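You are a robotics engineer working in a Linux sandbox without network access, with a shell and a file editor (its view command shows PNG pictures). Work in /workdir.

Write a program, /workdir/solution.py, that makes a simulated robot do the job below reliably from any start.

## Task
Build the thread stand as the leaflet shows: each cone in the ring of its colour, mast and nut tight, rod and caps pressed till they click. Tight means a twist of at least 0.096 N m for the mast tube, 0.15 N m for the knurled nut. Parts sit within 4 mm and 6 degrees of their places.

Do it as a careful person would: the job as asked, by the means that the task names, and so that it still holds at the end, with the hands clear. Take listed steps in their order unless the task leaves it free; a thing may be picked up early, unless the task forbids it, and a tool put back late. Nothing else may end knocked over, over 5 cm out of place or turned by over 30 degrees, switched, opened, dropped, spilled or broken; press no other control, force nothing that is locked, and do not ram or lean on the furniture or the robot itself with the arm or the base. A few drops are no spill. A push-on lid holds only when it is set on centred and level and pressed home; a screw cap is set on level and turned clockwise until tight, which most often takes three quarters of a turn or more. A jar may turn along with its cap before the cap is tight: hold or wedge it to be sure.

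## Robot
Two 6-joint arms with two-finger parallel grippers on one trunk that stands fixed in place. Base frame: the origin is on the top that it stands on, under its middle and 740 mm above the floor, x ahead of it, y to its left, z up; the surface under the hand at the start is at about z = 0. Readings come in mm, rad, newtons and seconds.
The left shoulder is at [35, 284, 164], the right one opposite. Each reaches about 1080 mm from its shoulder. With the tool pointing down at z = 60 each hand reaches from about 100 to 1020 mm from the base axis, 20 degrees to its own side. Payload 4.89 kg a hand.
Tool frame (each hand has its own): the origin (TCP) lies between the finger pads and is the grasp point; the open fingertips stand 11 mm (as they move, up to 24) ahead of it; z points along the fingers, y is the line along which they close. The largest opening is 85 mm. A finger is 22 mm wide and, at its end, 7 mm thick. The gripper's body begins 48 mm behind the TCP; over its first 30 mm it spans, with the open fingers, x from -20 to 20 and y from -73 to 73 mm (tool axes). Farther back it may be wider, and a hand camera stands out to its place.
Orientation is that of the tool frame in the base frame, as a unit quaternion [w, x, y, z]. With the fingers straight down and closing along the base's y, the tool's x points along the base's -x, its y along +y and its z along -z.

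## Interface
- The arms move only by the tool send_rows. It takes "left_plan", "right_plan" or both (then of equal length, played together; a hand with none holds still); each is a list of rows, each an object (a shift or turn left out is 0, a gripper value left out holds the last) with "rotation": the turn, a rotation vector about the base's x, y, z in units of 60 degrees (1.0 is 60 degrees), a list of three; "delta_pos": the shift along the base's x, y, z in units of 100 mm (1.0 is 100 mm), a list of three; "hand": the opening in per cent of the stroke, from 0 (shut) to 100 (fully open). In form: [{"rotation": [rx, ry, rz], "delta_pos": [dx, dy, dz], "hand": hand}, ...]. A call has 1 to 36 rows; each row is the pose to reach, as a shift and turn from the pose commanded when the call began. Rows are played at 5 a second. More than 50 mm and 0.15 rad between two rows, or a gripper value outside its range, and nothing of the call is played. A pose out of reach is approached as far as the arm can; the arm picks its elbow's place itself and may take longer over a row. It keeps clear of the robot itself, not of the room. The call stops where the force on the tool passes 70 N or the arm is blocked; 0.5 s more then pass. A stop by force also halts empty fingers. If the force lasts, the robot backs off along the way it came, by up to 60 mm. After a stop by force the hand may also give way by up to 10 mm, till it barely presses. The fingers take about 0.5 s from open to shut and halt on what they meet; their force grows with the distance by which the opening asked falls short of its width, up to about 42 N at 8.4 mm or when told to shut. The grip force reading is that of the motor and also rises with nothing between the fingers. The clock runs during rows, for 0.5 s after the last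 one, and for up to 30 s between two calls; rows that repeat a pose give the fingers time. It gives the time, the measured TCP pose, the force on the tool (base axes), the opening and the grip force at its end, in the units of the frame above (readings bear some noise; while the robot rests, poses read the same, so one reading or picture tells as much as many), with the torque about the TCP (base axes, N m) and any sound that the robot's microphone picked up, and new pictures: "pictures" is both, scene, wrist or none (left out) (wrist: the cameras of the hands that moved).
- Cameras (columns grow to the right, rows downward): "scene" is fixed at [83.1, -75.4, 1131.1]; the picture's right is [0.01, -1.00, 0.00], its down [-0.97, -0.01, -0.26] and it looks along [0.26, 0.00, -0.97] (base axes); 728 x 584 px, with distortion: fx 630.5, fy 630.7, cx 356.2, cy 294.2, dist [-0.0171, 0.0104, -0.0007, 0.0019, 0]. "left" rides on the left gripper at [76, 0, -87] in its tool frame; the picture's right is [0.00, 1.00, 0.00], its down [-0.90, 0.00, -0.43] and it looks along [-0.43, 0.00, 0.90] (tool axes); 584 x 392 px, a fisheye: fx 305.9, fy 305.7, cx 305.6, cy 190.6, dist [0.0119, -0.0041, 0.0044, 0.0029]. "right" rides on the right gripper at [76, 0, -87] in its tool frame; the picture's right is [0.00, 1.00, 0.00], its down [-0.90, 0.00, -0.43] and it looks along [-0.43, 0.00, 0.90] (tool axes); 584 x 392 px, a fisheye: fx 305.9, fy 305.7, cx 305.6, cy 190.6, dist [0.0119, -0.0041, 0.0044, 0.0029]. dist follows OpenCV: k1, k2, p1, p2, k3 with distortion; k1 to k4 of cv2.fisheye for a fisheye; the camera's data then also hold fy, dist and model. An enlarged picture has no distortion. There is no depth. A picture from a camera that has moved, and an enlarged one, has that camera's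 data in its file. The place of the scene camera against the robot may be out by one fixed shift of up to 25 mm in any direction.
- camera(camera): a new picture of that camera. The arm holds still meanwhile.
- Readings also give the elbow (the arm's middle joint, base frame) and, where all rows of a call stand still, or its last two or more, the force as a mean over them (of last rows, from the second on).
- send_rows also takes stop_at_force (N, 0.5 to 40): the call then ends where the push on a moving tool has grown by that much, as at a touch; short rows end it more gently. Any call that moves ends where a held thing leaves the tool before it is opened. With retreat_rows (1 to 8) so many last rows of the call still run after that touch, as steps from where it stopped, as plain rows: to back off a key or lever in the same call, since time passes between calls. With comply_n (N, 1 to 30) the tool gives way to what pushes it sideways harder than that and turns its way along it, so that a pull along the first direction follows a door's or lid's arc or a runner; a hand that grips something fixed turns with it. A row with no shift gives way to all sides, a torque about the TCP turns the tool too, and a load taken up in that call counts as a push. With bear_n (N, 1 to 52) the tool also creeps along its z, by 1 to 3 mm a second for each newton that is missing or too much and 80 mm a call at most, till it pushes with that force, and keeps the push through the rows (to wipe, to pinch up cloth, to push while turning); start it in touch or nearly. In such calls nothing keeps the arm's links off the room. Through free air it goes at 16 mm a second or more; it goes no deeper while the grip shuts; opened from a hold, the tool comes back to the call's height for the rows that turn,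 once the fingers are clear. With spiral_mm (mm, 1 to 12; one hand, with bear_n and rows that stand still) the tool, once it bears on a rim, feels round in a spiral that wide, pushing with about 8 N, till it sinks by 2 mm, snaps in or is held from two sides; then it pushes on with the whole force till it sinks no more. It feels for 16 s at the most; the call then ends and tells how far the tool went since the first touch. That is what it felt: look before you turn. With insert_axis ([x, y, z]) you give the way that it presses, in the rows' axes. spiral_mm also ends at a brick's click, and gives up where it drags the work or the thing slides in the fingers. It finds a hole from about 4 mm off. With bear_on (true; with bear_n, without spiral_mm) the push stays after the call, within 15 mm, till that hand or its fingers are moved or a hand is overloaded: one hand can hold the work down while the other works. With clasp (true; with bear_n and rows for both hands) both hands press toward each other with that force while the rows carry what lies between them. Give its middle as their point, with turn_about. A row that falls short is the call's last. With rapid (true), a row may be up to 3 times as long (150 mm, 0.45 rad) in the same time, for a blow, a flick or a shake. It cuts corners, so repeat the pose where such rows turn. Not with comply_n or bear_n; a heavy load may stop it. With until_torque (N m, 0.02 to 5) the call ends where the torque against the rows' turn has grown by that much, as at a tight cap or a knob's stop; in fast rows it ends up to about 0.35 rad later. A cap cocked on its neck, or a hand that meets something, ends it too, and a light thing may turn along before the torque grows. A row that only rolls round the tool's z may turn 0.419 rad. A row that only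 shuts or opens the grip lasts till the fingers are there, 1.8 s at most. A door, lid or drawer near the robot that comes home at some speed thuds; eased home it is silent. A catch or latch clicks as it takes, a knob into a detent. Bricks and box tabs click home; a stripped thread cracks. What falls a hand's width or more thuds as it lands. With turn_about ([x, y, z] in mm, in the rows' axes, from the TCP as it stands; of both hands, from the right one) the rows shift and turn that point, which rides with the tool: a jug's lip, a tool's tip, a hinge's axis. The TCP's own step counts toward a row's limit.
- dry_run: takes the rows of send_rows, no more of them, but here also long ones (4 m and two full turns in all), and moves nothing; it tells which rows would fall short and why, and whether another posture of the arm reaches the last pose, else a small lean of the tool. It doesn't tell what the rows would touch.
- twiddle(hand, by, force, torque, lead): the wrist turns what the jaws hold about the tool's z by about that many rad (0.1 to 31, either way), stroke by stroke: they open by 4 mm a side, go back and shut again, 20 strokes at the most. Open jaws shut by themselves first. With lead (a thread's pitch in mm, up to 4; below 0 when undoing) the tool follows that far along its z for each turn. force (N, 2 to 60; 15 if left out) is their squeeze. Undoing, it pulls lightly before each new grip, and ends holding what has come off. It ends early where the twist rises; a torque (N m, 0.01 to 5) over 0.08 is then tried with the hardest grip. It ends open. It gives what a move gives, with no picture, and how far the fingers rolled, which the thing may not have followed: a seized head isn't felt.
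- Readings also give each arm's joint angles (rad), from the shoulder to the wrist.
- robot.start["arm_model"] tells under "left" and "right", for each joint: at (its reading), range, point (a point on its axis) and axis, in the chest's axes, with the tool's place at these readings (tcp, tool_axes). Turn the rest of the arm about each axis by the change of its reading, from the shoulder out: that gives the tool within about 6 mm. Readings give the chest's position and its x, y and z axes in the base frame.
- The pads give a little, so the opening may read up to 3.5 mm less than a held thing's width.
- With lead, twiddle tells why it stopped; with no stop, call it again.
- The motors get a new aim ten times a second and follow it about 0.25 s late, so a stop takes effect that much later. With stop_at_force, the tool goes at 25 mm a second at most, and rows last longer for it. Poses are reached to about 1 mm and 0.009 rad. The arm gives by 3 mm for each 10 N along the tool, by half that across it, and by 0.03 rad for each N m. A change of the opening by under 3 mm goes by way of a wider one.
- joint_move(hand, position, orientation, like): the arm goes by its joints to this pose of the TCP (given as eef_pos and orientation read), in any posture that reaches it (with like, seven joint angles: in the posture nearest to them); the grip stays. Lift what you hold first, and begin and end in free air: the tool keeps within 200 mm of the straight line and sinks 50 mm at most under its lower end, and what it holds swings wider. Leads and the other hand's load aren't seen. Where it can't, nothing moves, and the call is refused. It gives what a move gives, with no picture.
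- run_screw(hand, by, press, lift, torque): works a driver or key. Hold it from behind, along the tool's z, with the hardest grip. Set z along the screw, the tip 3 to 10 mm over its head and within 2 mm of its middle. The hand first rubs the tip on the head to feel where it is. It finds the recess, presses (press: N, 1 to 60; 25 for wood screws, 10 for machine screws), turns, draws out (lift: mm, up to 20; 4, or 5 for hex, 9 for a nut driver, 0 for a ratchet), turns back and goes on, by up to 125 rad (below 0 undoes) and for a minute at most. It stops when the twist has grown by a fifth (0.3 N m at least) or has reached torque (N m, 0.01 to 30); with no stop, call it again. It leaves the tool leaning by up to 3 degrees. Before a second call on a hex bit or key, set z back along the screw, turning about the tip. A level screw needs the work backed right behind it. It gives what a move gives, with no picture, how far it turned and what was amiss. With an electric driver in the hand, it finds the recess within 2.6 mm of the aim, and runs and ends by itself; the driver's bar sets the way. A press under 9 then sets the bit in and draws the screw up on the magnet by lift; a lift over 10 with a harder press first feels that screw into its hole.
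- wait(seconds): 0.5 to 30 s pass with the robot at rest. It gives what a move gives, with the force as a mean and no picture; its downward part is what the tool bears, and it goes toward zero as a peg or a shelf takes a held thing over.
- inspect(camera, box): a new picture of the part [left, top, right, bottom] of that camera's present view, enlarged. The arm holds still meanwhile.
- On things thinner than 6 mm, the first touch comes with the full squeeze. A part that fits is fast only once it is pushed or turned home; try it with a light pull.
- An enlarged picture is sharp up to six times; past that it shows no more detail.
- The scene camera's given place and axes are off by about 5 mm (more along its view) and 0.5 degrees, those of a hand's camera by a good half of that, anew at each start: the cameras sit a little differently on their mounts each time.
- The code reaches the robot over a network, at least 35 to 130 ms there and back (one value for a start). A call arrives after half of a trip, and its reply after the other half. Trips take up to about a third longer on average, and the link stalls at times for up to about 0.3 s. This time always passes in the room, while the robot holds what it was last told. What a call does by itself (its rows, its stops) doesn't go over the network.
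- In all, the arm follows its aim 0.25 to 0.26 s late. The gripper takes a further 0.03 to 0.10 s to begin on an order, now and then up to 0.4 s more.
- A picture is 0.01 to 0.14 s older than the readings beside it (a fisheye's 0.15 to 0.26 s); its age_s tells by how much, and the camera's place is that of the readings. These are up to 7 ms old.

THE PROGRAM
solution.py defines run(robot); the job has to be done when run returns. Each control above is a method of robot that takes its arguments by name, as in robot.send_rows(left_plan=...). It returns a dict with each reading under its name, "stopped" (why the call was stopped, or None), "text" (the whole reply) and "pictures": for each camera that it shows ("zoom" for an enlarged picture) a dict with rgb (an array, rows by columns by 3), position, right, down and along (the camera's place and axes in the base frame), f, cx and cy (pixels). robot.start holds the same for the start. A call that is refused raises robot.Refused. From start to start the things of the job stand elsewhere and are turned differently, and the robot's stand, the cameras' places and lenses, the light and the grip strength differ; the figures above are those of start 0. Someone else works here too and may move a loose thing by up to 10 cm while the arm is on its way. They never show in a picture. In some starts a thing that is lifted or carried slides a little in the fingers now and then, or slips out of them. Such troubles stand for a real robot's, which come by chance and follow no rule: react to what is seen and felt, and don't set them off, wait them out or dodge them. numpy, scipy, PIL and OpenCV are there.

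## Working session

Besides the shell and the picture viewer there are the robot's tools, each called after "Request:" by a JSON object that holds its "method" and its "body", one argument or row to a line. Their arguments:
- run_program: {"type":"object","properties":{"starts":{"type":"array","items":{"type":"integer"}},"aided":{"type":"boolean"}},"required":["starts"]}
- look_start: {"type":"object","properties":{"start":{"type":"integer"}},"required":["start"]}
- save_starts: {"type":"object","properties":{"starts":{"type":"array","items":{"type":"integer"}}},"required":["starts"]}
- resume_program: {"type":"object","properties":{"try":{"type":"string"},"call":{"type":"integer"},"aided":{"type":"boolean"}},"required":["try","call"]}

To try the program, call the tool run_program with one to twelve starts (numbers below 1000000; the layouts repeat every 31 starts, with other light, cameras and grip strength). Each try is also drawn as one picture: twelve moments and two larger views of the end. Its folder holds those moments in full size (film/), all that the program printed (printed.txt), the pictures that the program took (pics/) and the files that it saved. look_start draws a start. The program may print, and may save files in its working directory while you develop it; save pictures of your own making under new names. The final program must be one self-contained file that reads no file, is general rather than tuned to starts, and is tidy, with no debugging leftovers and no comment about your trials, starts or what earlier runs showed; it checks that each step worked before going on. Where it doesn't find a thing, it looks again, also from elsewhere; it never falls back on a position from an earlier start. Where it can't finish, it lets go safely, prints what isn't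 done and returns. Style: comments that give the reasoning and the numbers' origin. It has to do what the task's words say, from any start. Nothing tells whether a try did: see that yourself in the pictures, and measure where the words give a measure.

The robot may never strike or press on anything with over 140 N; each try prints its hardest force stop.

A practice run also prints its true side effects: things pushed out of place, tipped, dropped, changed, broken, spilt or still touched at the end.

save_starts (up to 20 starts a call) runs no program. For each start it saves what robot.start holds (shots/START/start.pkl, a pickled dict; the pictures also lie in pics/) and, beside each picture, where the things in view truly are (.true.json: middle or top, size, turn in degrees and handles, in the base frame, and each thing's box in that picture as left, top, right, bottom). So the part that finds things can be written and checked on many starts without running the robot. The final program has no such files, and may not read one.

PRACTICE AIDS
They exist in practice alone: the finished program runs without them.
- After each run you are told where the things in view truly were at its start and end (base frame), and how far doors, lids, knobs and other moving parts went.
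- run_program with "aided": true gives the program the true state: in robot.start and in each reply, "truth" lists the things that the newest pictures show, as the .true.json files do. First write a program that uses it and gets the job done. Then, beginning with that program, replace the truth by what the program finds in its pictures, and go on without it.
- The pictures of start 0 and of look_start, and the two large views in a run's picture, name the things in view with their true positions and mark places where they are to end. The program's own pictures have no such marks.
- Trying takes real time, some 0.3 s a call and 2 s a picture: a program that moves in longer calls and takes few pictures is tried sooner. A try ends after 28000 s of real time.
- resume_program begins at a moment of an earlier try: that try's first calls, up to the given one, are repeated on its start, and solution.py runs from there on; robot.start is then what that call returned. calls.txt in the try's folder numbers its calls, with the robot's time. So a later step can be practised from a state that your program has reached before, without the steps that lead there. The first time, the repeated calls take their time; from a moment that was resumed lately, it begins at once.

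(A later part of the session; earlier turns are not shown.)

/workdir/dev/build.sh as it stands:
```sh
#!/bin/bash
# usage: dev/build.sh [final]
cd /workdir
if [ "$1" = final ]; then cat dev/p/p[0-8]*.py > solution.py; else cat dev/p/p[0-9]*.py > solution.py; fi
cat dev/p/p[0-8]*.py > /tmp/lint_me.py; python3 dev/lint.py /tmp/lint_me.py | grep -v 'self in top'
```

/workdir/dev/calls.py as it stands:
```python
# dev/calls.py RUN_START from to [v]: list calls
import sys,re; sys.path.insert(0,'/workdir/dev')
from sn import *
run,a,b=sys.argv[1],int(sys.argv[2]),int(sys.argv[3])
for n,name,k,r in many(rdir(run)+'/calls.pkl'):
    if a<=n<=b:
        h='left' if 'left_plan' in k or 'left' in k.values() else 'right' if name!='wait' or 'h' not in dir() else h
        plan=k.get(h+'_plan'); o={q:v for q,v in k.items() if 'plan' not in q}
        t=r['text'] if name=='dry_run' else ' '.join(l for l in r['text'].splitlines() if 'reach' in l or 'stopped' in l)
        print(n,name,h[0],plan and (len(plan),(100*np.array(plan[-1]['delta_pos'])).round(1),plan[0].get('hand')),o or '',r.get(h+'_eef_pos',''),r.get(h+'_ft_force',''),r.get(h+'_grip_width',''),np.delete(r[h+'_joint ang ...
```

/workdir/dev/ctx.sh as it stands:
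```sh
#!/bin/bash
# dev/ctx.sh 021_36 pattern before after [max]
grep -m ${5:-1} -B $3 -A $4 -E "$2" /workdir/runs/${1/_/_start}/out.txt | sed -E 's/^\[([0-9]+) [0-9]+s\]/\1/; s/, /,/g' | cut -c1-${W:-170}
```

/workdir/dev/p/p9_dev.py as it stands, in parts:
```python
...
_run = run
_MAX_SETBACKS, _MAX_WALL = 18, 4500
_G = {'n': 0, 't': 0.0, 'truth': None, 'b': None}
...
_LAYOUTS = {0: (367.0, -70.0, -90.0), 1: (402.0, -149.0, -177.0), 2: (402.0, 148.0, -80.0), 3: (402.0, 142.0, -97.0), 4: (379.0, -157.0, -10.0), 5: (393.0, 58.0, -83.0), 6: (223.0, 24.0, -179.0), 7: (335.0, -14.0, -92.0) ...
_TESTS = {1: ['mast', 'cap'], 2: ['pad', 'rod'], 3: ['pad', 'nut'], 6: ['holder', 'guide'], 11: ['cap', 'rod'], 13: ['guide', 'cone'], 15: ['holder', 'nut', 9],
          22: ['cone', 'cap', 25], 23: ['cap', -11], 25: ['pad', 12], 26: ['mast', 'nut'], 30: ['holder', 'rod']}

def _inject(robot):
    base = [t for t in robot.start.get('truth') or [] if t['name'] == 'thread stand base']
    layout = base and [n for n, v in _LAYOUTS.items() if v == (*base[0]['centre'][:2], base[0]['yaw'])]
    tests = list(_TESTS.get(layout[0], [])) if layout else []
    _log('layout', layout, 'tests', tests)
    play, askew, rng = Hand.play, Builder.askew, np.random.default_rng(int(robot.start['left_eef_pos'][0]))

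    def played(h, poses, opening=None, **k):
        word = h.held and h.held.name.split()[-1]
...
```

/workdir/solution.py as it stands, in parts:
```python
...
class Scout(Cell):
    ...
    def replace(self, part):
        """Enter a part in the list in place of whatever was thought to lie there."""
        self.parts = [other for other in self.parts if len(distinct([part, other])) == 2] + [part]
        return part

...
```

```bash
cd /workdir; python3 - <<'E'
import re
p='dev/p/p9_dev.py'
s=open(p).read()
a=s.index('_TESTS = {'); b=s.index('def _inject')
s=s[:a]+'_TESTS = {}\n\n\n'+s[b:]
s=s.replace('_MAX_SETBACKS, _MAX_WALL = 18, 4500','_MAX_SETBACKS, _MAX_WALL = 25, 4800')
open(p,'w').write(s)
E
dev/build.sh; python3 -c "import ast;ast.parse(open('solution.py').read())"
```

```text
long lines: []
```

Request:
{"method": "run_program", "body": {
  "starts": [124,125,126,127,128,129,130,131,132,133,134,135]
}}

```text
start 124: the program ran to its end; ended at 1473 s after 948 calls; force stops 0; side effects: none; picture: runs/027_start124/film.png
truly, at the start (base frame, mm): thread stand base middle [367.0, -70.0, 71.0], turned -90.0 degrees; felt pad middle [509.0, 398.0, 6.0], turned 0.0 degrees; cone holder middle [525.0, -490.0, 24.0], turned -9.0 degrees; thread cone middle [134.0, 179.0, 23.0], turned 58.0 degrees; felt pad middle [374.0, 84.0, 14.0], turned -16.0 degrees; cone holder middle [156.0, -302.0, 19.0], turned 66.0 degrees; thread cone middle [472.0, 142.0, 58.0], turned 77.0 degrees; felt pad middle [382.0, 423.0, 6.0], turned -98.0 degrees; cone holder middle [395.0, -410.0, 27.0], turned -30.0 degrees; thread cone middle [347.0, 234.0, 58.0], turned 60.0 degrees; felt pad middle [175.0, 349.0, 6.0], turned -121.0 degrees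; cone holder middle [308.0, -303.0, 27.0], turned 83.0 degrees; thread cone middle [647.0, 213.0, 50.0], turned 88.0 degrees; thread guide middle [135.0, -163.0, 8.0], turned -74.0 degrees; spool cap middle [223.0, -51.0, 9.0], turned -23.0 degrees; spool cap middle [480.0, -572.0, 9.0], turned 60.0 degrees
truly, at the end (base frame, mm): thread stand base middle [367.0, -70.0, 71.0], turned -90.0 degrees; felt pad middle [319.0, -21.0, 22.0], turned -63.0 degrees; cone holder middle [414.0, -117.0, 47.0], turned 30.0 degrees; thread cone middle [415.0, -21.0, 78.0], turned -123.0 degrees; felt pad middle [416.0, -22.0, 22.0], turned -32.0 degrees; thread cone middle [415.0, -117.0, 78.0], turned 47.0 degrees; felt pad middle [320.0, -118.0, 22.0], turned 163.0 degrees; thread cone middle [319.0, -22.0, 78.0], turned 13.0 degrees; felt pad middle [415.0, -118.0, 22.0], turned -97.0 degrees; cone holder middle [318.0, -118.0, 47.0], turned 107.0 degrees; thread cone middle [319.0, -118.0, 78.0], turned 55.0 degrees; thread guide middle [367.0, -69.0, 245.0], turned -90.0 degrees; spool cap middle [319.0, -118.0, 138.0], turned -15.0 degrees; spool cap middle [319.0, -22.0, 138.0], turned 132.0 degrees; spool cap middle [415.0, -118.0, 138.0], turned -34.0 degrees; spool cap middle [415.0, -22.0, 138.0], turned -41.0 degrees

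start 125: the program ran to its end; ended at 1341 s after 887 calls; force stops 0; side effects: none; picture: runs/027_start125/film.png
truly, at the start (base frame, mm): thread stand base middle [402.0, -149.0, 71.0], turned -177.0 degrees; felt pad middle [248.0, 333.0, 6.0], turned 106.0 degrees; cone holder middle [223.0, -162.0, 19.0], turned -164.0 degrees; thread cone middle [391.0, 0.0, 58.0], turned -14.0 degrees; felt pad middle [159.0, 158.0, 6.0], turned 74.0 degrees; cone holder middle [403.0, -284.0, 19.0], turned -3.0 degrees; thread cone middle [575.0, 96.0, 50.0], turned -84.0 degrees; felt pad middle [647.0, 238.0, 6.0], turned -52.0 degrees; cone holder middle [404.0, -686.0, 19.0], turned -104.0 degrees; thread cone middle [346.0, 338.0, 50.0], turned -114.0 degrees; felt pad middle [112.0, -97.0, 6.0], turned 84.0 degrees; cone holder middle [222.0, -697.0, 19.0], turned 111.0 degrees; thread cone middle [267.0, 47.0, 58.0], turned 81.0 degrees; thread guide middle [447.0, -388.0, 16.0], turned 90.0 degrees; spool cap middle [134.0, -536.0, 9.0], turned 94.0 degrees; spool cap middle [216.0, -233.0, 9.0], turned -15.0 degrees
truly, at the end (base frame, mm): thread stand base middle [402.0, -149.0, 71.0], turned -177.0 degrees; felt pad middle [357.0, -200.0, 22.0], turned 68.0 degrees; cone holder middle [350.0, -104.0, 47.0], turned 169.0 degrees; thread cone middle [452.0, -196.0, 78.0], turned -34.0 degrees; felt pad middle [351.0, -103.0, 22.0], turned 66.0 degrees; cone holder middle [356.0, -200.0, 47.0], turned 18.0 degrees; thread cone middle [356.0, -200.0, 78.0], turned -39.0 degrees; felt pad middle [453.0, -194.0, 22.0], turned -78.0 degrees; thread cone middle [446.0, -97.0, 78.0], turned -125.0 degrees; felt pad middle [447.0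, -99.0, 22.0], turned 70.0 degrees; thread cone middle [352.0, -104.0, 78.0], turned 56.0 degrees; thread guide middle [402.0, -150.0, 245.0], turned 96.0 degrees; spool cap middle [452.0, -194.0, 138.0], turned -157.0 degrees; spool cap middle [356.0, -200.0, 138.0], turned -20.0 degrees; spool cap middle [447.0, -98.0, 138.0], turned 96.0 degrees; spool cap middle [351.0, -104.0, 138.0], turned -174.0 degrees

start 126: the program ran to its end; ended at 1596 s after 1110 calls; force stops 0; side effects: none; picture: runs/027_start126/film.png
truly, at the start (base frame, mm): thread stand base middle [402.0, 148.0, 71.0], turned -80.0 degrees; felt pad middle [343.0, 326.0, 14.0], turned 168.0 degrees; cone holder middle [612.0, -202.0, 19.0], turned -126.0 degrees; thread cone middle [345.0, 421.0, 58.0], turned -68.0 degrees; felt pad middle [215.0, 168.0, 6.0], turned -173.0 degrees; cone holder middle [278.0, -200.0, 27.0], turned -45.0 degrees; thread cone middle [551.0, 524.0, 50.0], turned -135.0 degrees; felt pad middle [194.0, 328.0, 14.0], turned -79.0 degrees; cone holder middle [395.0, -179.0, 27.0], turned -150.0 degrees; thread cone middle [312.0, 511.0, 58.0], turned -25.0 degrees; felt pad middle [454.0, 329.0, 14.0], turned -12.0 degrees; cone holder middle [262.0, -6.0, 25.0], turned -148.0 degrees; thread cone middle [228.0, 244.0, 54.0], turned 87.0 degrees; thread guide middle [447.0, -41.0, 16.0], turned -10.0 degrees; spool cap middle [276.0, -285.0, 17.0], turned -143.0 degrees; spool cap middle [336.0, -49.0, 17.0], turned -171.0 degrees
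truly, at the end (base frame, mm): thread stand base middle [401.0, 148.0, 71.0], turned -80.0 degrees; felt pad middle [346.0, 187.0, 22.0], turned 130.0 degrees; thread cone middle [440.0, 203.0, 78.0], turned -135.0 degrees; felt pad middle [363.0, 92.0, 22.0], turned -176.0 degrees; cone holder middle [440.0, 203.0, 47.0], turned -5.0 degrees; thread cone middle [457.0, 109.0, 78.0], turned 158.0 degrees; felt pad middle [457.0, 109.0, 22.0], turned -122.0 degrees; thread cone middle [347.0, 185.0, 78.0], turned -92.0 degrees; felt pad middle [440.0, 203.0, 22.0], turned -1.0 degrees; cone holder middle [458.0, 109.0, 47.0], turned -155.0 degrees; thread cone middle [363.0, 92.0, 78.0], turned 73.0 degrees; thread guide middle [401.0, 148.0, 245.0], turned 11.0 degrees; spool cap middle [457.0, 109.0, 138.0], turned -103.0 degrees; spool cap middle [362.0, 92.0, 138.0], turned -161.0 degrees; spool cap middle [440.0, 203.0, 138.0], turned -39.0 degrees; spool cap middle [345.0, 186.0, 138.0], turned -175.0 degrees

start 127: the program ran to its end; ended at 1369 s after 903 calls; force stops 0; side effects: none; picture: runs/027_start127/film.png
truly, at the start (base frame, mm): thread stand base middle [402.0, 142.0, 71.0], turned -97.0 degrees; felt pad middle [609.0, 507.0, 6.0], turned -152.0 degrees; cone holder middle [561.0, -135.0, 19.0], turned -77.0 degrees; thread cone middle [318.0, 661.0, 50.0], turned -171.0 degrees; felt pad middle [211.0, 413.0, 12.0], turned 64.0 degrees; cone holder middle [309.0, -46.0, 27.0], turned -166.0 degrees; thread cone middle [463.0, 530.0, 58.0], turned 69.0 degrees; felt pad middle [438.0, 630.0, 6.0], turned -136.0 degrees; cone holder middle [478.0, -366.0, 19.0], turned -103.0 degrees; thread cone middle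 [322.0, 490.0, 58.0], turned -135.0 degrees; felt pad middle [503.0, 405.0, 14.0], turned -145.0 degrees; cone holder middle [441.0, -29.0, 27.0], turned -121.0 degrees; thread cone middle [414.0, 302.0, 58.0], turned -120.0 degrees; thread guide middle [150.0, 37.0, 8.0], turned 89.0 degrees; spool cap middle [169.0, -248.0, 9.0], turned 85.0 degrees; spool cap middle [389.0, -301.0, 17.0], turned 28.0 degrees
truly, at the end (base frame, mm): thread stand base middle [402.0, 142.0, 71.0], turned -98.0 degrees; felt pad middle [456.0, 182.0, 22.0], turned 166.0 degrees; cone holder middle [360.0, 196.0, 47.0], turned -67.0 degrees; thread cone middle [457.0, 181.0, 78.0], turned 167.0 degrees; felt pad middle [348.0, 101.0, 22.0], turned -8.0 degrees; cone holder middle [348.0, 101.0, 47.0], turned -158.0 degrees; thread cone middle [442.0, 87.0, 78.0], turned 17.0 degrees; felt pad middle [444.0, 88.0, 22.0], turned 167.0 degrees; thread cone middle [361.0, 196.0, 78.0], turned 167.0 degrees; felt pad middle [360.0, 195.0, 22.0], turned -177.0 degrees; cone holder middle [443.0, 87.0, 47.0], turned -112.0 degrees; thread cone middle [350.0, 101.0, 78.0], turned -170.0 degrees; thread guide middle [402.0, 141.0, 245.0], turned 80.0 degrees; spool cap middle [361.0, 196.0, 138.0], turned 60.0 degrees; spool cap middle [456.0, 183.0, 138.0], turned 86.0 degrees; spool cap middle [348.0, 100.0, 138.0], turned 33.0 degrees

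start 128: the program ran to its end; ended at 1443 s after 916 calls; force stops 1, the hardest at 70 N; side effects: none; picture: runs/027_start128/film.png
truly, at the start (base frame, mm): thread stand base middle [379.0, -157.0, 71.0], turned -10.0 degrees; felt pad middle [500.0, 336.0, 6.0], turned -50.0 degrees; cone holder middle [139.0, -525.0, 19.0], turned -160.0 degrees; thread cone middle [341.0, 105.0, 58.0], turned 58.0 degrees; felt pad middle [584.0, 201.0, 6.0], turned -80.0 degrees; cone holder middle [199.0, -137.0, 19.0], turned -6.0 degrees; thread cone middle [432.0, 147.0, 58.0], turned 108.0 degrees; felt pad middle [534.0, 104.0, 11.0], turned 36.0 degrees; cone holder middle [203.0, -223.0, 19.0], turned 123.0 degrees; thread cone middle [141.0, 272.0, 50.0], turned -13.0 degrees; felt pad middle [143.0, 159.0, 6.0], turned -83.0 degrees; cone holder middle [352.0, -408.0, 27.0], turned 84.0 degrees; thread cone middle [423.0, 27.0, 58.0], turned 9.0 degrees; thread guide middle [576.0, -484.0, 8.0], turned -81.0 degrees; spool cap middle [329.0, -651.0, 9.0], turned -175.0 degrees; spool cap middle [457.0, -617.0, 14.0], turned -69.0 degrees
truly, at the end (base frame, mm): thread stand base middle [379.0, -157.0, 71.0], turned -10.0 degrees; felt pad middle [323.0, -195.0, 22.0], turned -78.0 degrees; cone holder middle [435.0, -118.0, 47.0], turned -58.0 degrees; thread cone middle [341.0, -100.0, 78.0], turned 71.0 degrees; felt pad middle [418.0, -214.0, 22.0], turned -101.0 degrees; cone holder middle [341.0, -101.0, 47.0], turned -26.0 degrees; thread cone middle [436.0, -118.0, 78.0], turned 91.0 degrees; felt pad middle [340.0, -101.0, 22.0], turned 22.0 degrees; cone holder middle [418.0, -213.0, 47.0], turned 108.0 degrees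; thread cone middle [323.0, -196.0, 78.0], turned -11.0 degrees; felt pad middle [435.0, -119.0, 22.0], turned -76.0 degrees; thread cone middle [420.0, -212.0, 78.0], turned -15.0 degrees; thread guide middle [379.0, -158.0, 245.0], turned -11.0 degrees; spool cap middle [435.0, -119.0, 138.0], turned -84.0 degrees; spool cap middle [341.0, -101.0, 138.0], turned 12.0 degrees; spool cap middle [418.0, -213.0, 138.0], turned 166.0 degrees

start 129: the program ran to its end; ended at 1436 s after 915 calls; force stops 0; side effects: none; picture: runs/027_start129/film.png
truly, at the start (base frame, mm): thread stand base middle [393.0, 58.0, 71.0], turned -83.0 degrees; felt pad middle [275.0, 242.0, 14.0], turned 14.0 degrees; cone holder middle [333.0, -434.0, 19.0], turned 124.0 degrees; thread cone middle [400.0, 328.0, 58.0], turned 96.0 degrees; felt pad middle [161.0, 259.0, 6.0], turned -52.0 degrees; cone holder middle [223.0, -267.0, 27.0], turned -110.0 degrees; thread cone middle [465.0, 144.0, 39.0], turned -16.0 degrees; cone holder middle [604.0, -210.0, 19.0], turned 87.0 degrees; thread cone middle [591.0, 441.0, 50.0], turned -87.0 degrees; felt pad middle [231.0, 366.0, 14.0], turned -87.0 degrees; cone holder middle [570.0, -330.0, 19.0], turned -177.0 degrees; thread cone middle [357.0, 470.0, 58.0], turned 92.0 degrees; thread guide middle [447.0, -138.0, 16.0], turned 90.0 degrees; spool cap middle [209.0, 3.0, 9.0], turned -84.0 degrees; spool cap middle [427.0, -431.0, 9.0], turned 170.0 degrees; spool cap middle [210.0, -437.0, 9.0], turned -24.0 degrees
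truly, at the end (base frame, mm): thread stand base middle [393.0, 58.0, 71.0], turned -83.0 degrees; felt pad middle [339.0, 99.0, 22.0], turned -10.0 degrees; thread cone middle [435.0, 111.0, 78.0], turned 87.0 degrees; felt pad middle [350.0, 5.0, 22.0], turned -78.0 degrees; cone holder middle [340.0, 99.0, 47.0], turned -127.0 degrees; thread cone middle [446.0, 16.0, 78.0], turned -66.0 degrees; felt pad middle [435.0, 111.0, 22.0], turned 120.0 degrees; thread cone middle [340.0, 100.0, 78.0], turned -139.0 degrees; felt pad middle [446.0, 15.0, 22.0], turned -123.0 degrees; thread cone middle [351.0, 6.0, 78.0], turned -18.0 degrees; thread guide middle [392.0, 58.0, 245.0], turned 97.0 degrees; spool cap middle [351.0, 4.0, 138.0], turned -92.0 degrees; spool cap middle [446.0, 16.0, 138.0], turned -125.0 degrees; spool cap middle [435.0, 111.0, 138.0], turned 64.0 degrees; spool cap middle [339.0, 100.0, 138.0], turned -148.0 degrees; mast tube middle [393.0, 58.0, 91.0], turned 136.0 degrees

start 130: the program ran to its end; ended at 1572 s after 950 calls; force stops 0; side effects: none; picture: runs/027_start130/film.png
truly, at the start (base frame, mm): thread stand base middle [223.0, 24.0, 71.0], turned -179.0 degrees; felt pad middle [640.0, 308.0, 6.0], turned 145.0 degrees; cone holder middle [210.0, 154.0, 19.0], turned -90.0 degrees; thread cone middle [251.0, 519.0, 50.0], turned -54.0 degrees; felt pad middle [344.0, 180.0, 14.0], turned 100.0 degrees; cone holder middle [390.0, -456.0, 19.0], turned 18.0 degrees; thread cone middle [271.0, 407.0, 58.0], turned 47.0 degrees; felt pad middle [186.0, 334.0, 6.0], turned 166.0 degrees; cone holder middle [404.0, -369.0, 27.0], turned -178.0 degrees; thread cone middle [408.0, 387.0, 58.0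], turned 167.0 degrees; felt pad middle [240.0, 254.0, 14.0], turned -87.0 degrees; cone holder middle [645.0, -271.0, 19.0], turned -51.0 degrees; thread cone middle [637.0, 444.0, 50.0], turned -171.0 degrees; thread guide middle [382.0, -252.0, 16.0], turned 96.0 degrees; spool cap middle [519.0, -237.0, 15.0], turned -153.0 degrees; spool cap middle [429.0, -142.0, 17.0], turned 68.0 degrees
truly, at the end (base frame, mm): thread stand base middle [223.0, 24.0, 71.0], turned -179.0 degrees; felt pad middle [174.0, 72.0, 22.0], turned 136.0 degrees; cone holder middle [270.0, 73.0, 47.0], turned -103.0 degrees; thread cone middle [271.0, -23.0, 78.0], turned -173.0 degrees; felt pad middle [271.0, 73.0, 22.0], turned 92.0 degrees; thread cone middle [176.0, -24.0, 78.0], turned 53.0 degrees; felt pad middle [175.0, -25.0, 22.0], turned 166.0 degrees; thread cone middle [271.0, 73.0, 78.0], turned 149.0 degrees; felt pad middle [272.0, -23.0, 22.0], turned -134.0 degrees; thread cone middle [175.0, 72.0, 78.0], turned 110.0 degrees; thread guide middle [223.0, 24.0, 245.0], turned 179.0 degrees; spool cap middle [270.0, 73.0, 138.0], turned -112.0 degrees; spool cap middle [272.0, -23.0, 138.0], turned 68.0 degrees; spool cap middle [174.0, 72.0, 138.0], turned -151.0 degrees; spool cap middle [176.0, -24.0, 138.0], turned -34.0 degrees; mast tube middle [223.0, 24.0, 91.0], turned 157.0 degrees

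start 131: the program ran to its end; ended at 1432 s after 967 calls; force stops 0; side effects: none; picture: runs/027_start131/film.png
truly, at the start (base frame, mm): thread stand base middle [335.0, -14.0, 71.0], turned -92.0 degrees; felt pad middle [32.0, 284.0, 6.0], turned 12.0 degrees; cone holder middle [219.0, -170.0, 27.0], turned 100.0 degrees; thread cone middle [490.0, 276.0, 54.0], turned 135.0 degrees; felt pad middle [347.0, 236.0, 14.0], turned -11.0 degrees; cone holder middle [253.0, -292.0, 27.0], turned -163.0 degrees; thread cone middle [232.0, 458.0, 50.0], turned 57.0 degrees; felt pad middle [153.0, 271.0, 10.0], turned -85.0 degrees; cone holder middle [49.0, -297.0, 19.0], turned -129.0 degrees; thread cone middle [380.0, 338.0, 58.0], turned -151.0 degrees; felt pad middle [371.0, 133.0, 14.0], turned 101.0 degrees; cone holder middle [295.0, -193.0, 27.0], turned 88.0 degrees; thread cone middle [177.0, 28.0, 50.0], turned 26.0 degrees; thread guide middle [399.0, -248.0, 16.0], turned 78.0 degrees; spool cap middle [328.0, -537.0, 9.0], turned -161.0 degrees; spool cap middle [232.0, -403.0, 17.0], turned 71.0 degrees
truly, at the end (base frame, mm): thread stand base middle [333.0, -14.0, 71.0], turned -93.0 degrees; felt pad middle [283.0, -61.0, 22.0], turned 22.0 degrees; cone holder middle [379.0, -65.0, 47.0], turned 88.0 degrees; thread cone middle [384.0, 31.0, 78.0], turned 140.0 degrees; felt pad middle [287.0, 36.0, 22.0], turned -15.0 degrees; thread cone middle [379.0, -65.0, 78.0], turned -34.0 degrees; felt pad middle [379.0, -65.0, 22.0], turned -96.0 degrees; cone holder middle [287.0, 36.0, 47.0], turned -169.0 degrees; thread cone middle [288.0, 36.0, 78.0], turned 166.0 degrees; felt pad middle [383.0, 31.0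, 22.0], turned 91.0 degrees; thread cone middle [283.0, -61.0, 78.0], turned 41.0 degrees; thread guide middle [333.0, -14.0, 245.0], turned 86.0 degrees; spool cap middle [288.0, 36.0, 138.0], turned 64.0 degrees; spool cap middle [384.0, 31.0, 138.0], turned -75.0 degrees; spool cap middle [379.0, -64.0, 138.0], turned 128.0 degrees; spool cap middle [283.0, -60.0, 138.0], turned 46.0 degrees

start 132: the program ran to its end; ended at 1450 s after 930 calls; force stops 0; side effects: none; picture: runs/027_start132/film.png
truly, at the start (base frame, mm): thread stand base middle [336.0, 63.0, 71.0], turned -90.0 degrees; felt pad middle [424.0, 228.0, 14.0], turned 65.0 degrees; cone holder middle [335.0, -239.0, 27.0], turned 172.0 degrees; thread cone middle [458.0, 523.0, 23.0], turned 159.0 degrees; felt pad middle [343.0, 509.0, 6.0], turned 4.0 degrees; cone holder middle [592.0, -394.0, 19.0], turned -83.0 degrees; thread cone middle [537.0, 408.0, 54.0], turned -91.0 degrees; felt pad middle [199.0, 219.0, 10.0], turned -88.0 degrees; cone holder middle [319.0, -453.0, 19.0], turned 154.0 degrees; thread cone middle [169.0, 314.0, 50.0], turned -61.0 degrees; felt pad middle [221.0, 547.0, 6.0], turned -61.0 degrees; cone holder middle [269.0, -92.0, 19.0], turned 56.0 degrees; thread cone middle [332.0, 232.0, 58.0], turned 72.0 degrees; thread guide middle [447.0, -188.0, 16.0], turned 90.0 degrees; spool cap middle [617.0, -314.0, 9.0], turned -53.0 degrees; spool cap middle [253.0, -320.0, 17.0], turned 153.0 degrees
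truly, at the end (base frame, mm): thread stand base middle [336.0, 63.0, 71.0], turned -90.0 degrees; felt pad middle [385.0, 110.0, 22.0], turned 82.0 degrees; thread cone middle [384.0, 110.0, 78.0], turned 35.0 degrees; felt pad middle [288.0, 112.0, 22.0], turned -71.0 degrees; thread cone middle [385.0, 15.0, 78.0], turned -147.0 degrees; felt pad middle [384.0, 14.0, 22.0], turned -98.0 degrees; thread cone middle [289.0, 111.0, 78.0], turned 36.0 degrees; felt pad middle [288.0, 15.0, 22.0], turned -179.0 degrees; cone holder middle [288.0, 15.0, 47.0], turned 60.0 degrees; thread cone middle [288.0, 15.0, 78.0], turned 72.0 degrees; thread guide middle [336.0, 63.0, 245.0], turned 89.0 degrees; spool cap middle [288.0, 111.0, 138.0], turned -8.0 degrees; spool cap middle [384.0, 111.0, 138.0], turned -158.0 degrees; spool cap middle [288.0, 15.0, 138.0], turned -159.0 degrees; spool cap middle [384.0, 15.0, 138.0], turned -35.0 degrees; mast tube middle [336.0, 63.0, 91.0], turned 163.0 degrees

start 133: the program ran to its end; ended at 1771 s after 1067 calls; force stops 0; side effects: none; picture: runs/027_start133/film.png
truly, at the start (base frame, mm): thread stand base middle [284.0, -74.0, 71.0], turned 78.0 degrees; felt pad middle [265.0, 196.0, 14.0], turned 15.0 degrees; cone holder middle [368.0, -546.0, 19.0], turned 160.0 degrees; thread cone middle [259.0, 89.0, 58.0], turned -141.0 degrees; felt pad middle [576.0, 380.0, 6.0], turned -142.0 degrees; cone holder middle [195.0, -422.0, 19.0], turned 132.0 degrees; thread cone middle [615.0, 207.0, 50.0], turned -56.0 degrees; felt pad middle [428.0, 93.0, 14.0], turned 149.0 degrees; cone holder middle [581.0, -428.0, 19.0], turned -65.0 degrees; thread cone middle [140.0, 282.0,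 50.0], turned 176.0 degrees; felt pad middle [320.0, 448.0, 6.0], turned 22.0 degrees; cone holder middle [395.0, -463.0, 27.0], turned -29.0 degrees; thread cone middle [462.0, 203.0, 58.0], turned -73.0 degrees; thread guide middle [119.0, -281.0, 8.0], turned -80.0 degrees; spool cap middle [139.0, -504.0, 9.0], turned -151.0 degrees; spool cap middle [412.0, -385.0, 17.0], turned 19.0 degrees
truly, at the end (base frame, mm): thread stand base middle [284.0, -74.0, 71.0], turned 78.0 degrees; felt pad middle [248.0, -17.0, 22.0], turned -14.0 degrees; cone holder middle [227.0, -110.0, 47.0], turned -103.0 degrees; thread cone middle [227.0, -111.0, 78.0], turned -155.0 degrees; felt pad middle [320.0, -132.0, 22.0], turned 164.0 degrees; cone holder middle [321.0, -131.0, 47.0], turned 123.0 degrees; thread cone middle [248.0, -18.0, 78.0], turned -130.0 degrees; felt pad middle [342.0, -39.0, 22.0], turned 148.0 degrees; thread cone middle [319.0, -132.0, 78.0], turned 138.0 degrees; felt pad middle [227.0, -111.0, 22.0], turned 26.0 degrees; cone holder middle [341.0, -37.0, 47.0], turned 33.0 degrees; thread cone middle [341.0, -38.0, 78.0], turned -71.0 degrees; thread guide middle [284.0, -74.0, 245.0], turned 169.0 degrees; spool cap middle [248.0, -17.0, 138.0], turned -59.0 degrees; spool cap middle [342.0, -38.0, 138.0], turned 67.0 degrees; spool cap middle [227.0, -111.0, 138.0], turned 178.0 degrees

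start 134: the program ran to its end; ended at 1620 s after 1009 calls; force stops 0; side effects: none; picture: runs/027_start134/film.png
truly, at the start (base frame, mm): thread stand base middle [427.0, -160.0, 71.0], turned -91.0 degrees; felt pad middle [278.0, 123.0, 14.0], turned -8.0 degrees; cone holder middle [350.0, -679.0, 19.0], turned 13.0 degrees; thread cone middle [380.0, 25.0, 58.0], turned -172.0 degrees; felt pad middle [265.0, -104.0, 6.0], turned 112.0 degrees; cone holder middle [147.0, -282.0, 19.0], turned -178.0 degrees; thread cone middle [325.0, 351.0, 50.0], turned -163.0 degrees; felt pad middle [381.0, 129.0, 14.0], turned -152.0 degrees; cone holder middle [540.0, -676.0, 19.0], turned 176.0 degrees; thread cone middle [273.0, 325.0, 23.0], turned 23.0 degrees; felt pad middle [563.0, 168.0, 6.0], turned -158.0 degrees; cone holder middle [289.0, -216.0, 19.0], turned -16.0 degrees; thread cone middle [121.0, 41.0, 23.0], turned 84.0 degrees; thread guide middle [384.0, -355.0, 16.0], turned -76.0 degrees; spool cap middle [182.0, -222.0, 9.0], turned -175.0 degrees; spool cap middle [416.0, -571.0, 17.0], turned -146.0 degrees
truly, at the end (base frame, mm): thread stand base middle [427.0, -160.0, 71.0], turned -91.0 degrees; felt pad middle [473.0, -209.0, 22.0], turned -25.0 degrees; thread cone middle [476.0, -113.0, 78.0], turned 166.0 degrees; felt pad middle [476.0, -114.0, 22.0], turned 87.0 degrees; cone holder middle [381.0, -111.0, 47.0], turned -166.0 degrees; thread cone middle [474.0, -211.0, 78.0], turned 139.0 degrees; felt pad middle [380.0, -110.0, 22.0], turned -170.0 degrees; thread cone middle [381.0, -111.0, 78.0], turned -51.0 degrees; felt pad middle [377.0, -207.0, 22.0], turned 155.0 degrees; cone holder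 middle [377.0, -206.0, 47.0], turned -16.0 degrees; thread cone middle [377.0, -207.0, 78.0], turned 166.0 degrees; thread guide middle [427.0, -159.0, 245.0], turned -93.0 degrees; spool cap middle [378.0, -207.0, 138.0], turned 168.0 degrees; spool cap middle [380.0, -111.0, 138.0], turned -73.0 degrees; spool cap middle [476.0, -113.0, 138.0], turned 7.0 degrees; spool cap middle [474.0, -209.0, 138.0], turned 106.0 degrees

start 135: the program ran to its end; ended at 1654 s after 1013 calls; force stops 0; side effects: none; picture: runs/027_start135/film.png
truly, at the start (base frame, mm): thread stand base middle [327.0, 121.0, 71.0], turned -175.0 degrees; felt pad middle [313.0, 445.0, 14.0], turned -145.0 degrees; cone holder middle [414.0, -220.0, 27.0], turned 24.0 degrees; thread cone middle [515.0, 575.0, 54.0], turned -33.0 degrees; felt pad middle [373.0, 291.0, 14.0], turned 126.0 degrees; cone holder middle [576.0, -306.0, 19.0], turned -96.0 degrees; thread cone middle [247.0, 279.0, 58.0], turned 97.0 degrees; felt pad middle [296.0, 542.0, 14.0], turned -172.0 degrees; cone holder middle [355.0, -376.0, 19.0], turned 49.0 degrees; thread cone middle [500.0, 410.0, 58.0], turned -121.0 degrees; cone holder middle [335.0, -129.0, 27.0], turned 5.0 degrees; thread cone middle [465.0, 322.0, 58.0], turned 90.0 degrees; thread guide middle [447.0, -88.0, 16.0], turned 90.0 degrees; spool cap middle [268.0, -148.0, 17.0], turned 116.0 degrees; spool cap middle [179.0, 98.0, 9.0], turned 178.0 degrees; spool cap middle [184.0, -255.0, 9.0], turned 96.0 degrees
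truly, at the end (base frame, mm): thread stand base middle [327.0, 121.0, 71.0], turned -175.0 degrees; felt pad middle [380.0, 77.0, 22.0], turned 156.0 degrees; cone holder middle [379.0, 77.0, 47.0], turned 65.0 degrees; thread cone middle [379.0, 78.0, 78.0], turned 105.0 degrees; felt pad middle [371.0, 174.0, 22.0], turned 116.0 degrees; cone holder middle [275.0, 165.0, 47.0], turned 65.0 degrees; thread cone middle [284.0, 69.0, 78.0], turned 100.0 degrees; felt pad middle [275.0, 165.0, 22.0], turned 100.0 degrees; thread cone middle [370.0, 172.0, 78.0], turned -130.0 degrees; felt pad middle [283.0, 69.0, 22.0], turned 152.0 degrees; cone holder middle [283.0, 69.0, 47.0], turned 20.0 degrees; thread cone middle [274.0, 165.0, 78.0], turned 67.0 degrees; thread guide middle [328.0, 121.0, 245.0], turned 93.0 degrees; spool cap middle [379.0, 77.0, 138.0], turned 142.0 degrees; spool cap middle [283.0, 69.0, 138.0], turned -176.0 degrees; spool cap middle [371.0, 173.0, 138.0], turned 106.0 degrees
```

```bash
cd /workdir; cat dev/sum.sh; dev/sum.sh 027
```

```text
#!/bin/bash
# short summary of a batch: dev/sum.sh 021
for d in /workdir/runs/$1_*; do echo "== ${d##*start}: $(grep -c 'is in place' $d/out.txt) $(grep -E 'END' $d/out.txt) $(grep -E '^The thread|^Stopped|CRASH' $d/out.txt | cut -c1-60 | tr '\n' ' ')"; grep -E '^setback|could not|STOPPED send|Error' $d/out.txt | sed 's/^setback: //; s/^the //' | cut -c1-70 | uniq -c | sed 's/^ *1 //; s/^ *//' | tr '\n' '|'; echo; done
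== 124: 20 [948 1473s] END wall 2448 cpu 201 The thread stand is built. 
fingers shut to 32 mm, not on the holder|cap is no longer where it was|
== 125: 20 [887 1341s] END wall 2128 cpu 164 The thread stand is built. 
pad is no longer where it was|
== 126: 20 [1110 1596s] END wall 2754 cpu 196 The thread stand is built. 
[542 784s] STOPPED send_rows stopped in row 7 (left hand): the held th|teal cone slipped out of the fingers|[862 1167s] STOPPED send_rows stopped in row 7 (right hand): the held |rod slipped out of the fingers|
== 127: 20 [903 1369s] END wall 2426 cpu 166 The thread stand is built. 

== 128: 20 [916 1443s] END wall 2461 cpu 159 The thread stand is built. 
[218 408s] STOPPED send_rows stopped in row 1 (left hand): the force o|
== 129: 20 [915 1436s] END wall 2407 cpu 189 The thread stand is built. 

== 130: 20 [950 1572s] END wall 2411 cpu 209 The thread stand is built. 
pad is no longer where it was|
== 131: 20 [967 1432s] END wall 2396 cpu 172 The thread stand is built. 

== 132: 20 [930 1450s] END wall 2432 cpu 178 The thread stand is built. 
[110 169s] STOPPED send_rows stopped in row 7 (left hand): the held th|yellow cone slipped out of the fingers|
== 133: 20 [1067 1771s] END wall 2841 cpu 386 The thread stand is built. 
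[156 232s] STOPPED send_rows stopped in row 7 (right hand): the held t|mast slipped out of the fingers|mast has moved between two pictures|2 guide is not to be made out in the fingers|guide slipped out of the fingers|
== 134: 20 [1009 1620s] END wall 2708 cpu 295 The thread stand is built. 
fingers shut to 48 mm, not on the pad|pad is no longer where it was|purple cone met something on its way down|purple cone cannot be fitted as it is held|
== 135: 20 [1013 1654s] END wall 2681 cpu 234 The thread stand is built. 
[461 724s] STOPPED send_rows stopped in row 11 (right hand): the held |holder slipped out of the fingers|[596 937s] STOPPED send_rows stopped in row 12 (left hand): the held t|red cone slipped out of the fingers|[669 1044s] STOPPED send_rows stopped in row 7 (left hand): the held t|teal cone slipped out of the fingers|
```

View /workdir/runs/027_start128/film.png

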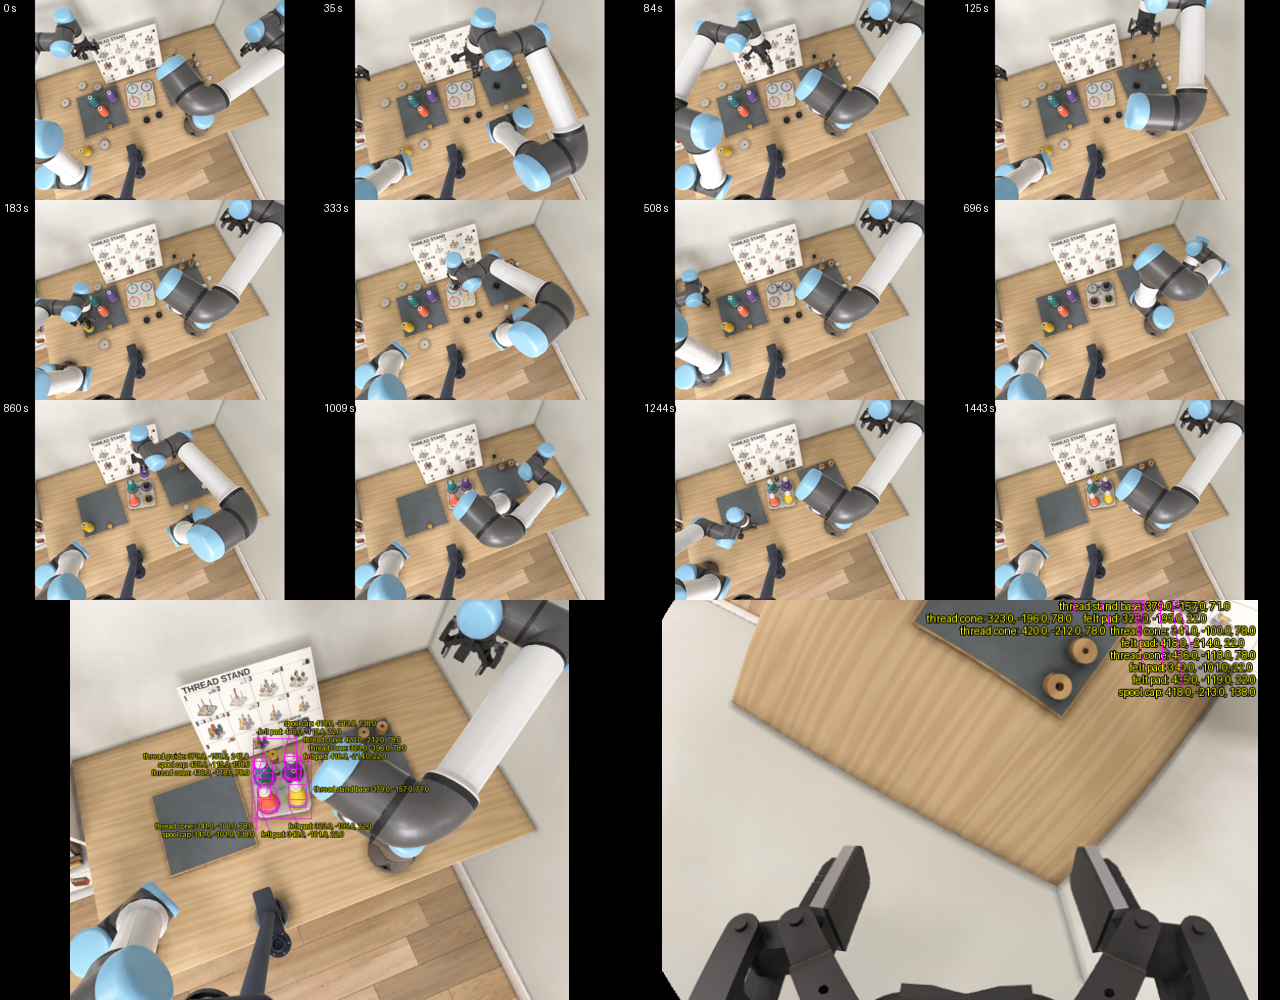

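```bash
cd /workdir; W=200 dev/ctx.sh 027_128 "STOPPED send" 10 8; python3 dev/calls.py 027_128 212 224
```

```text
198 fit_base 1v s0.89 d[-0.5,0.7,-0.1] 
205 fit_base 1v s0.94 d[1.2,-1.0,-0.2] 
205 inspect_seat pad[341,-101,21] t1 m0.85 m0.85 d[-0.4,0.0,0.2] yaw0.5 
pad is in place
205 plan_grasp pad left c3 lean1 open75 direct=True 
209 take_in pad[144,160,6] t0 m0.90 
209 plan_grasp pad left c1 lean0 open75 direct=True 
213 pin_down pad[144,160,5] t0 m0.91 d[0.0,-0.0,-1.2] 
213 plan_grasp pad left c0 lean0 open75 direct=True 
217 line F8 free short[-0.2,0.2,-1.1] F[-0.9,0.8,-0.1] 
218 STOPPED send_rows stopped in row 1 (left hand): the force on the tool passed its limit at 70 N (the readings are from after the stop); the commanded pose is now the mea
219 close_on pad w55.9 off[-0.1,0.0,-0.4] F[-1.3,-0.5,-1.2] 
226 measure_hold m0.79 foot[-0.4,1.2,20.3] d[-0.5,1.2,-1.3] axis[0.1,2.0] 
227 fit_base 1v s0.96 d[-0.0,0.4,0.6] 
228 measure_pin place 0 d[0.2,0.2,0.1] 
233 line F4 free short[0.1,-0.1,-0.5] F[0.7,-0.7,-0.2] foot z128.7 w55.9 
233 peck pad True foot-top[0.1,-0.1,-12.5] 
234 line F5 touch short[0.8,0.3,9.0] F[-1.1,-0.7,0.1] foot z87.8 w55.9 
235 line F8 free short[0.5,0.2,0.1] F[0.0,-0.9,-0.3] foot z78.9 w55.9 
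212 wait r None {'seconds': 0.5} [375.9, -665.2, 420.8] [0.1, -0.5, 0.9] 85.0  
213 inspect l None {'camera': 'left', 'box': [252, 104, 362, 210]}     
214 dry_run l (3, array([ 0.7, -0.4, -0.6]), None)      every row is in reach
215 send_rows l (3, array([ 0.7, -0.4, -0.6]), 88.58823529411765)  [144.0, 160.4, 135.1] [-0.1, -0.1, -0.3] 76.0  
216 dry_run l (7, array([   0. ,    0. , -116.3]), None)      every row is in reach
217 send_rows l (23, array([   0.,    0., -114.]), None) {'stop_at_force': 8} [144.2, 160.3, 19.6] [-0.9, 0.8, -0.1] 76.0  
218 send_rows l (1, array([0., 0., 0.]), 56.8235294117647)  [144.3, 160.2, 20.4] [-0.2, 0.5, 0.9] 55.9  stopped in row 1 (left hand): the force on the tool passed its limit at 70 N (the readings are from after the stop); the commanded pose is now the measured one
219 send_rows l (1, array([0., 0., 0.]), 0.0)  [144.3, 160.1, 20.3] [-1.3, -0.5, -1.2] 55.9  
220 dry_run l (5, array([  0. ,   0. , 119.2]), None)      every row is in reach
221 send_rows l (7, array([  0. ,   0. , 119.2]), None)  [143.8, 160.8, 138.1] [0.6, 0.4, -0.3] 55.9  
222 dry_run l (14, array([ 283.2, -322.6,   66.6]), None)      every row is in reach
223 send_rows l (14, array([ 283.2, -322.6,   66.6]), None)  [426.4, -161.9, 206.0] [0.3, -0.6, -0.1] 55.9  
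224 wait l None {'seconds': 0.5} [426.1, -161.8, 206.1] [-0.1, -0.3, 1.1] 55.9  
```

```bash
cd /workdir; cat dev/p/p5_hand.py
```

```text
# ------------------------------------------------------------------ moving a hand

ROW_SHIFT, ROW_TURN = 48.0, 0.145  # just under the limits of one row


class Hand:
    """One arm: its readings, the pose last commanded, its camera and what it holds."""

    def __init__(self, robot, readings, name):
        self.robot, self.readings, self.name = robot, readings, name
        self.side = 1 if name == 'left' else -1
        self.other = None
        self.aim = self.pose
        self.correction = np.zeros(6)
        self.lens = robot.start['pictures'][name]
        self.mount = np.linalg.inv(self.pose) @ View(self.lens, self.correction, None).given
        self.calibrated = False
        self.held = None  # the kind of part in the fingers
        self.hold = None  # its pose in the tool frame
        self.width = 0.0  # the opening at which the fingers closed on it
        self.makeshift = None  # the tool's axes, if the part was gripped just as it lay
        self.slipped_at = None
        self.trail = []  # the corners of its last way through free air, backward
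        self.sounds = []
        self.at_rest = True

    @property
    def pose(self):
        w, x, y, z = self.readings[self.name + '_orientation']
        return frame(self.readings[self.name + '_eef_pos'], Rotation.from_quat([x, y, z, w]).as_matrix())

    @property
    def joints(self):
        return np.delete(self.readings[self.name + '_joint angles'], 2)  # the third reading is a dummy

    @property
    def opening(self):
        return float(np.clip(self.readings[self.name + '_grip_width'], 0, WIDEST))

    @property
    def force(self):
        return np.array(self.readings[self.name + '_ft_force'], float)

    @property
    def load(self):
        return self.held and np.pad(carry(self.hold, self.held.sparse), ((0, 0), (0, 1)))

    @property
    def foot(self):
        """Where the held part's foot is."""
        return (self.pose @ self.hold)[:3, 3]

    def _call(self, control, **arguments):
        try:
            reply = getattr(self.robot, control)(**arguments)
        except self.robot.Refused as refusal:
            raise Trouble(f'{control} was refused ({refusal})') from None
        self.readings.update({key: value for key, value in reply.items() if key.startswith(('left_', 'right_'))})
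        self.sounds += re.findall('[a-z]+', str(reply.get('heard') or ''))
        return reply

    def _rows(self, poses):
        turns = turn_of(poses[:, :3, :3] @ self.aim[:3, :3].T)
        for before, turn in zip(turns, turns[1:]):
            if norm(turn - before) > np.pi:  # past half a turn
                turn *= 1 - 2 * np.pi / norm(turn)
        shifts = poses[:, :3, 3] - self.aim[:3, 3]
        return [{'rotation': (turn * 3 / np.pi).tolist(), 'delta_pos': (shift / 100).tolist()}
                for turn, shift in zip(turns, shifts)]

    def _check_grip(self):
        if self.held and self.opening < self.width / 2:
            name, self.held, self.slipped_at = self.held.name, None, self.pose[:3, 3]
            raise Trouble(f'the {name} slipped out of the fingers')

    def may_play(self, poses):
        """Ask the robot, which keeps clear of its own body by a model of its own."""
        rows = self._rows(poses)[::-(len(poses) // 37 + 1)][::-1]
        return 'fall short' not in self._call('dry_run', **{self.name + '_plan': rows[-36:]})['text']

    def play(self, poses, opening=None, **options):
        """Play one row for each pose. Returns why it stopped, or None."""
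        self.at_rest = False
        while len(poses):
            rows = self._rows(poses[:36])
            # A call ends before its rotation vectors come near half a turn or drift apart.
            turns = np.array([[0, 0, 0]] + [row['rotation'] for row in rows]) * np.pi / 3
            unfit = (norm(turns[1:]) > 2.9) | (norm(np.diff(turns, axis=0)) > 0.1499)
            rows = rows[:max(1, np.argmax(unfit))] if unfit.any() else rows
            if opening is not None:
                rows[0]['hand'] = float(np.clip(100 * opening / WIDEST, 0, 100))
            reply = self._call('send_rows', **{self.name + '_plan': rows}, **options)
            stopped = reply['stopped']
            self.aim = self._stopped_at(poses[:len(rows)], stopped) if stopped else poses[len(rows) - 1]
            if 'out of reach' in reply['text'] and not stopped:
                self.aim = self.pose
                raise Trouble(f'the {self.name} arm fell short of a pose')
            self._check_grip()
            if stopped:
                return stopped
            poses = poses[len(rows):]
        return None

    def rest(self):
        """Wait until the arm has stopped creeping; a picture is older than the pose that comes with it."""
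        for _ in range(0 if self.at_rest else 5):
            before = self.pose[:3, 3]
            self._call('wait', seconds=0.5)
            self._check_grip()
            if norm(self.pose[:3, 3] - before) < 0.25:
                break
        if not self.at_rest and norm(self.force) < 3:
            # The arm sticks up to 3 mm off its command, so one reading
            # only nudges the book-keeping of that command.
            far_off = norm(self.pose[:3, 3] - self.aim[:3, 3]) > 6
            self.aim = blend(self.aim, self.pose, [1.0 if far_off else 0.35])[0]
        self.at_rest = True

    def _stopped_at(self, poses, stopped):
        """After a stop the command lies on the rows' line or at the measured pose, as the reply says."""
        if "row's line" not in stopped:
            return self.pose
        corners = np.concatenate([self.aim[None], poses])
        line = np.concatenate([blend(a, b, np.linspace(0, 1, 25)) for a, b in zip(corners, corners[1:])])
        return line[np.argmin(norm(line[:, :3, 3] - self.pose[:3, 3]))]

    def line(self, goal, step=ROW_SHIFT, **options):
        """Go straight to a pose in rows of at most `step`."""
        count = max(1, norm(goal[:3, 3] - self.aim[:3, 3]) / step,
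                    norm(turn_of(goal[:3, :3] @ self.aim[:3, :3].T)) / ROW_TURN)
        return self.play(blend(self.aim, goal, np.linspace(0, 1, int(np.ceil(count)) + 1)[1:]), **options)

    def shift(self, shift, **options):
        return self.line(shifted(self.aim, shift), **options)

    def set_opening(self, opening):
        return self.play(self.aim[None], opening=opening)

    def twiddle(self, **options):
        reply = self._call('twiddle', hand=self.name, **options)
        self.aim, self.at_rest = self.pose, False
        return reply

    def view_from(self, pose):
        """The camera's geometry with the tool at a pose."""
        view = View(self.lens, self.correction, None)
        view.given = pose @ self.mount
        view.correct(self.correction)
        return view

    def picture(self, points=None):
        """A new picture: whole, or enlarged to just hold the points."""
        self.rest()
        if points is None:
            picture = self._call('camera', camera=self.name)['pictures'][self.name]
        else:
            view = self.view_from(self.pose)
            pixels = view.project(points)
            low = np.clip(pixels.min(0), 0, view.size - 40)
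            high = np.clip(pixels.max(0), low + 40, view.size)
            box = [int(edge) for edge in (*low, *high)]
            picture = self._call('inspect', camera=self.name, box=box)['pictures']['zoom']
        balls = np.concatenate([arm_balls(hand.side, hand.pose, hand.opening) for hand in (self, self.other)])
        return View(picture, self.correction, balls)

    def pose_in(self, view):
        """The tool's pose when the picture was taken; the camera's data have more digits than the readings."""
        return view.given @ np.linalg.inv(self.mount)


def joint_path(side, corners):
    """Closely spaced tool poses through the corner poses, each leg straight in the joints."""
    joints, reachable = joints_for(side, np.array(corners))
    if not reachable[1:].all():
        return None
    legs = [np.linspace(a, b, int(np.abs(b - a).max() / 0.012) + 2)[1:] for a, b in zip(joints, joints[1:])]
    return arm_links(side, np.concatenate([joints[:1]] + legs))[0]


def as_rows(path, step):
    """Thin a closely spaced path out to rows, with shorter ones at its two ends."""
    shifts = norm(np.diff(path[:, :3, 3], axis=0)) / step
    turns = norm(turn_of(path[1:, :3, :3] @ np.swapaxes(path[:-1, :3, :3], 1, 2))) / (0.9 * ROW_TURN)
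    length = np.r_[0, np.cumsum(np.maximum(shifts, turns) + 1e-9)]
    weights = np.r_[0.5, np.ones(max(0, int(np.ceil(length[-1] - 1.3)))), 0.6, 0.2]
    places = np.interp(np.cumsum(weights) / weights.sum() * length[-1], length, np.arange(len(path)))
    starts = np.minimum(places.astype(int), len(path) - 2)
    return np.array([blend(path[i], path[i + 1], [place - i])[0] for i, place in zip(starts, places)])
```

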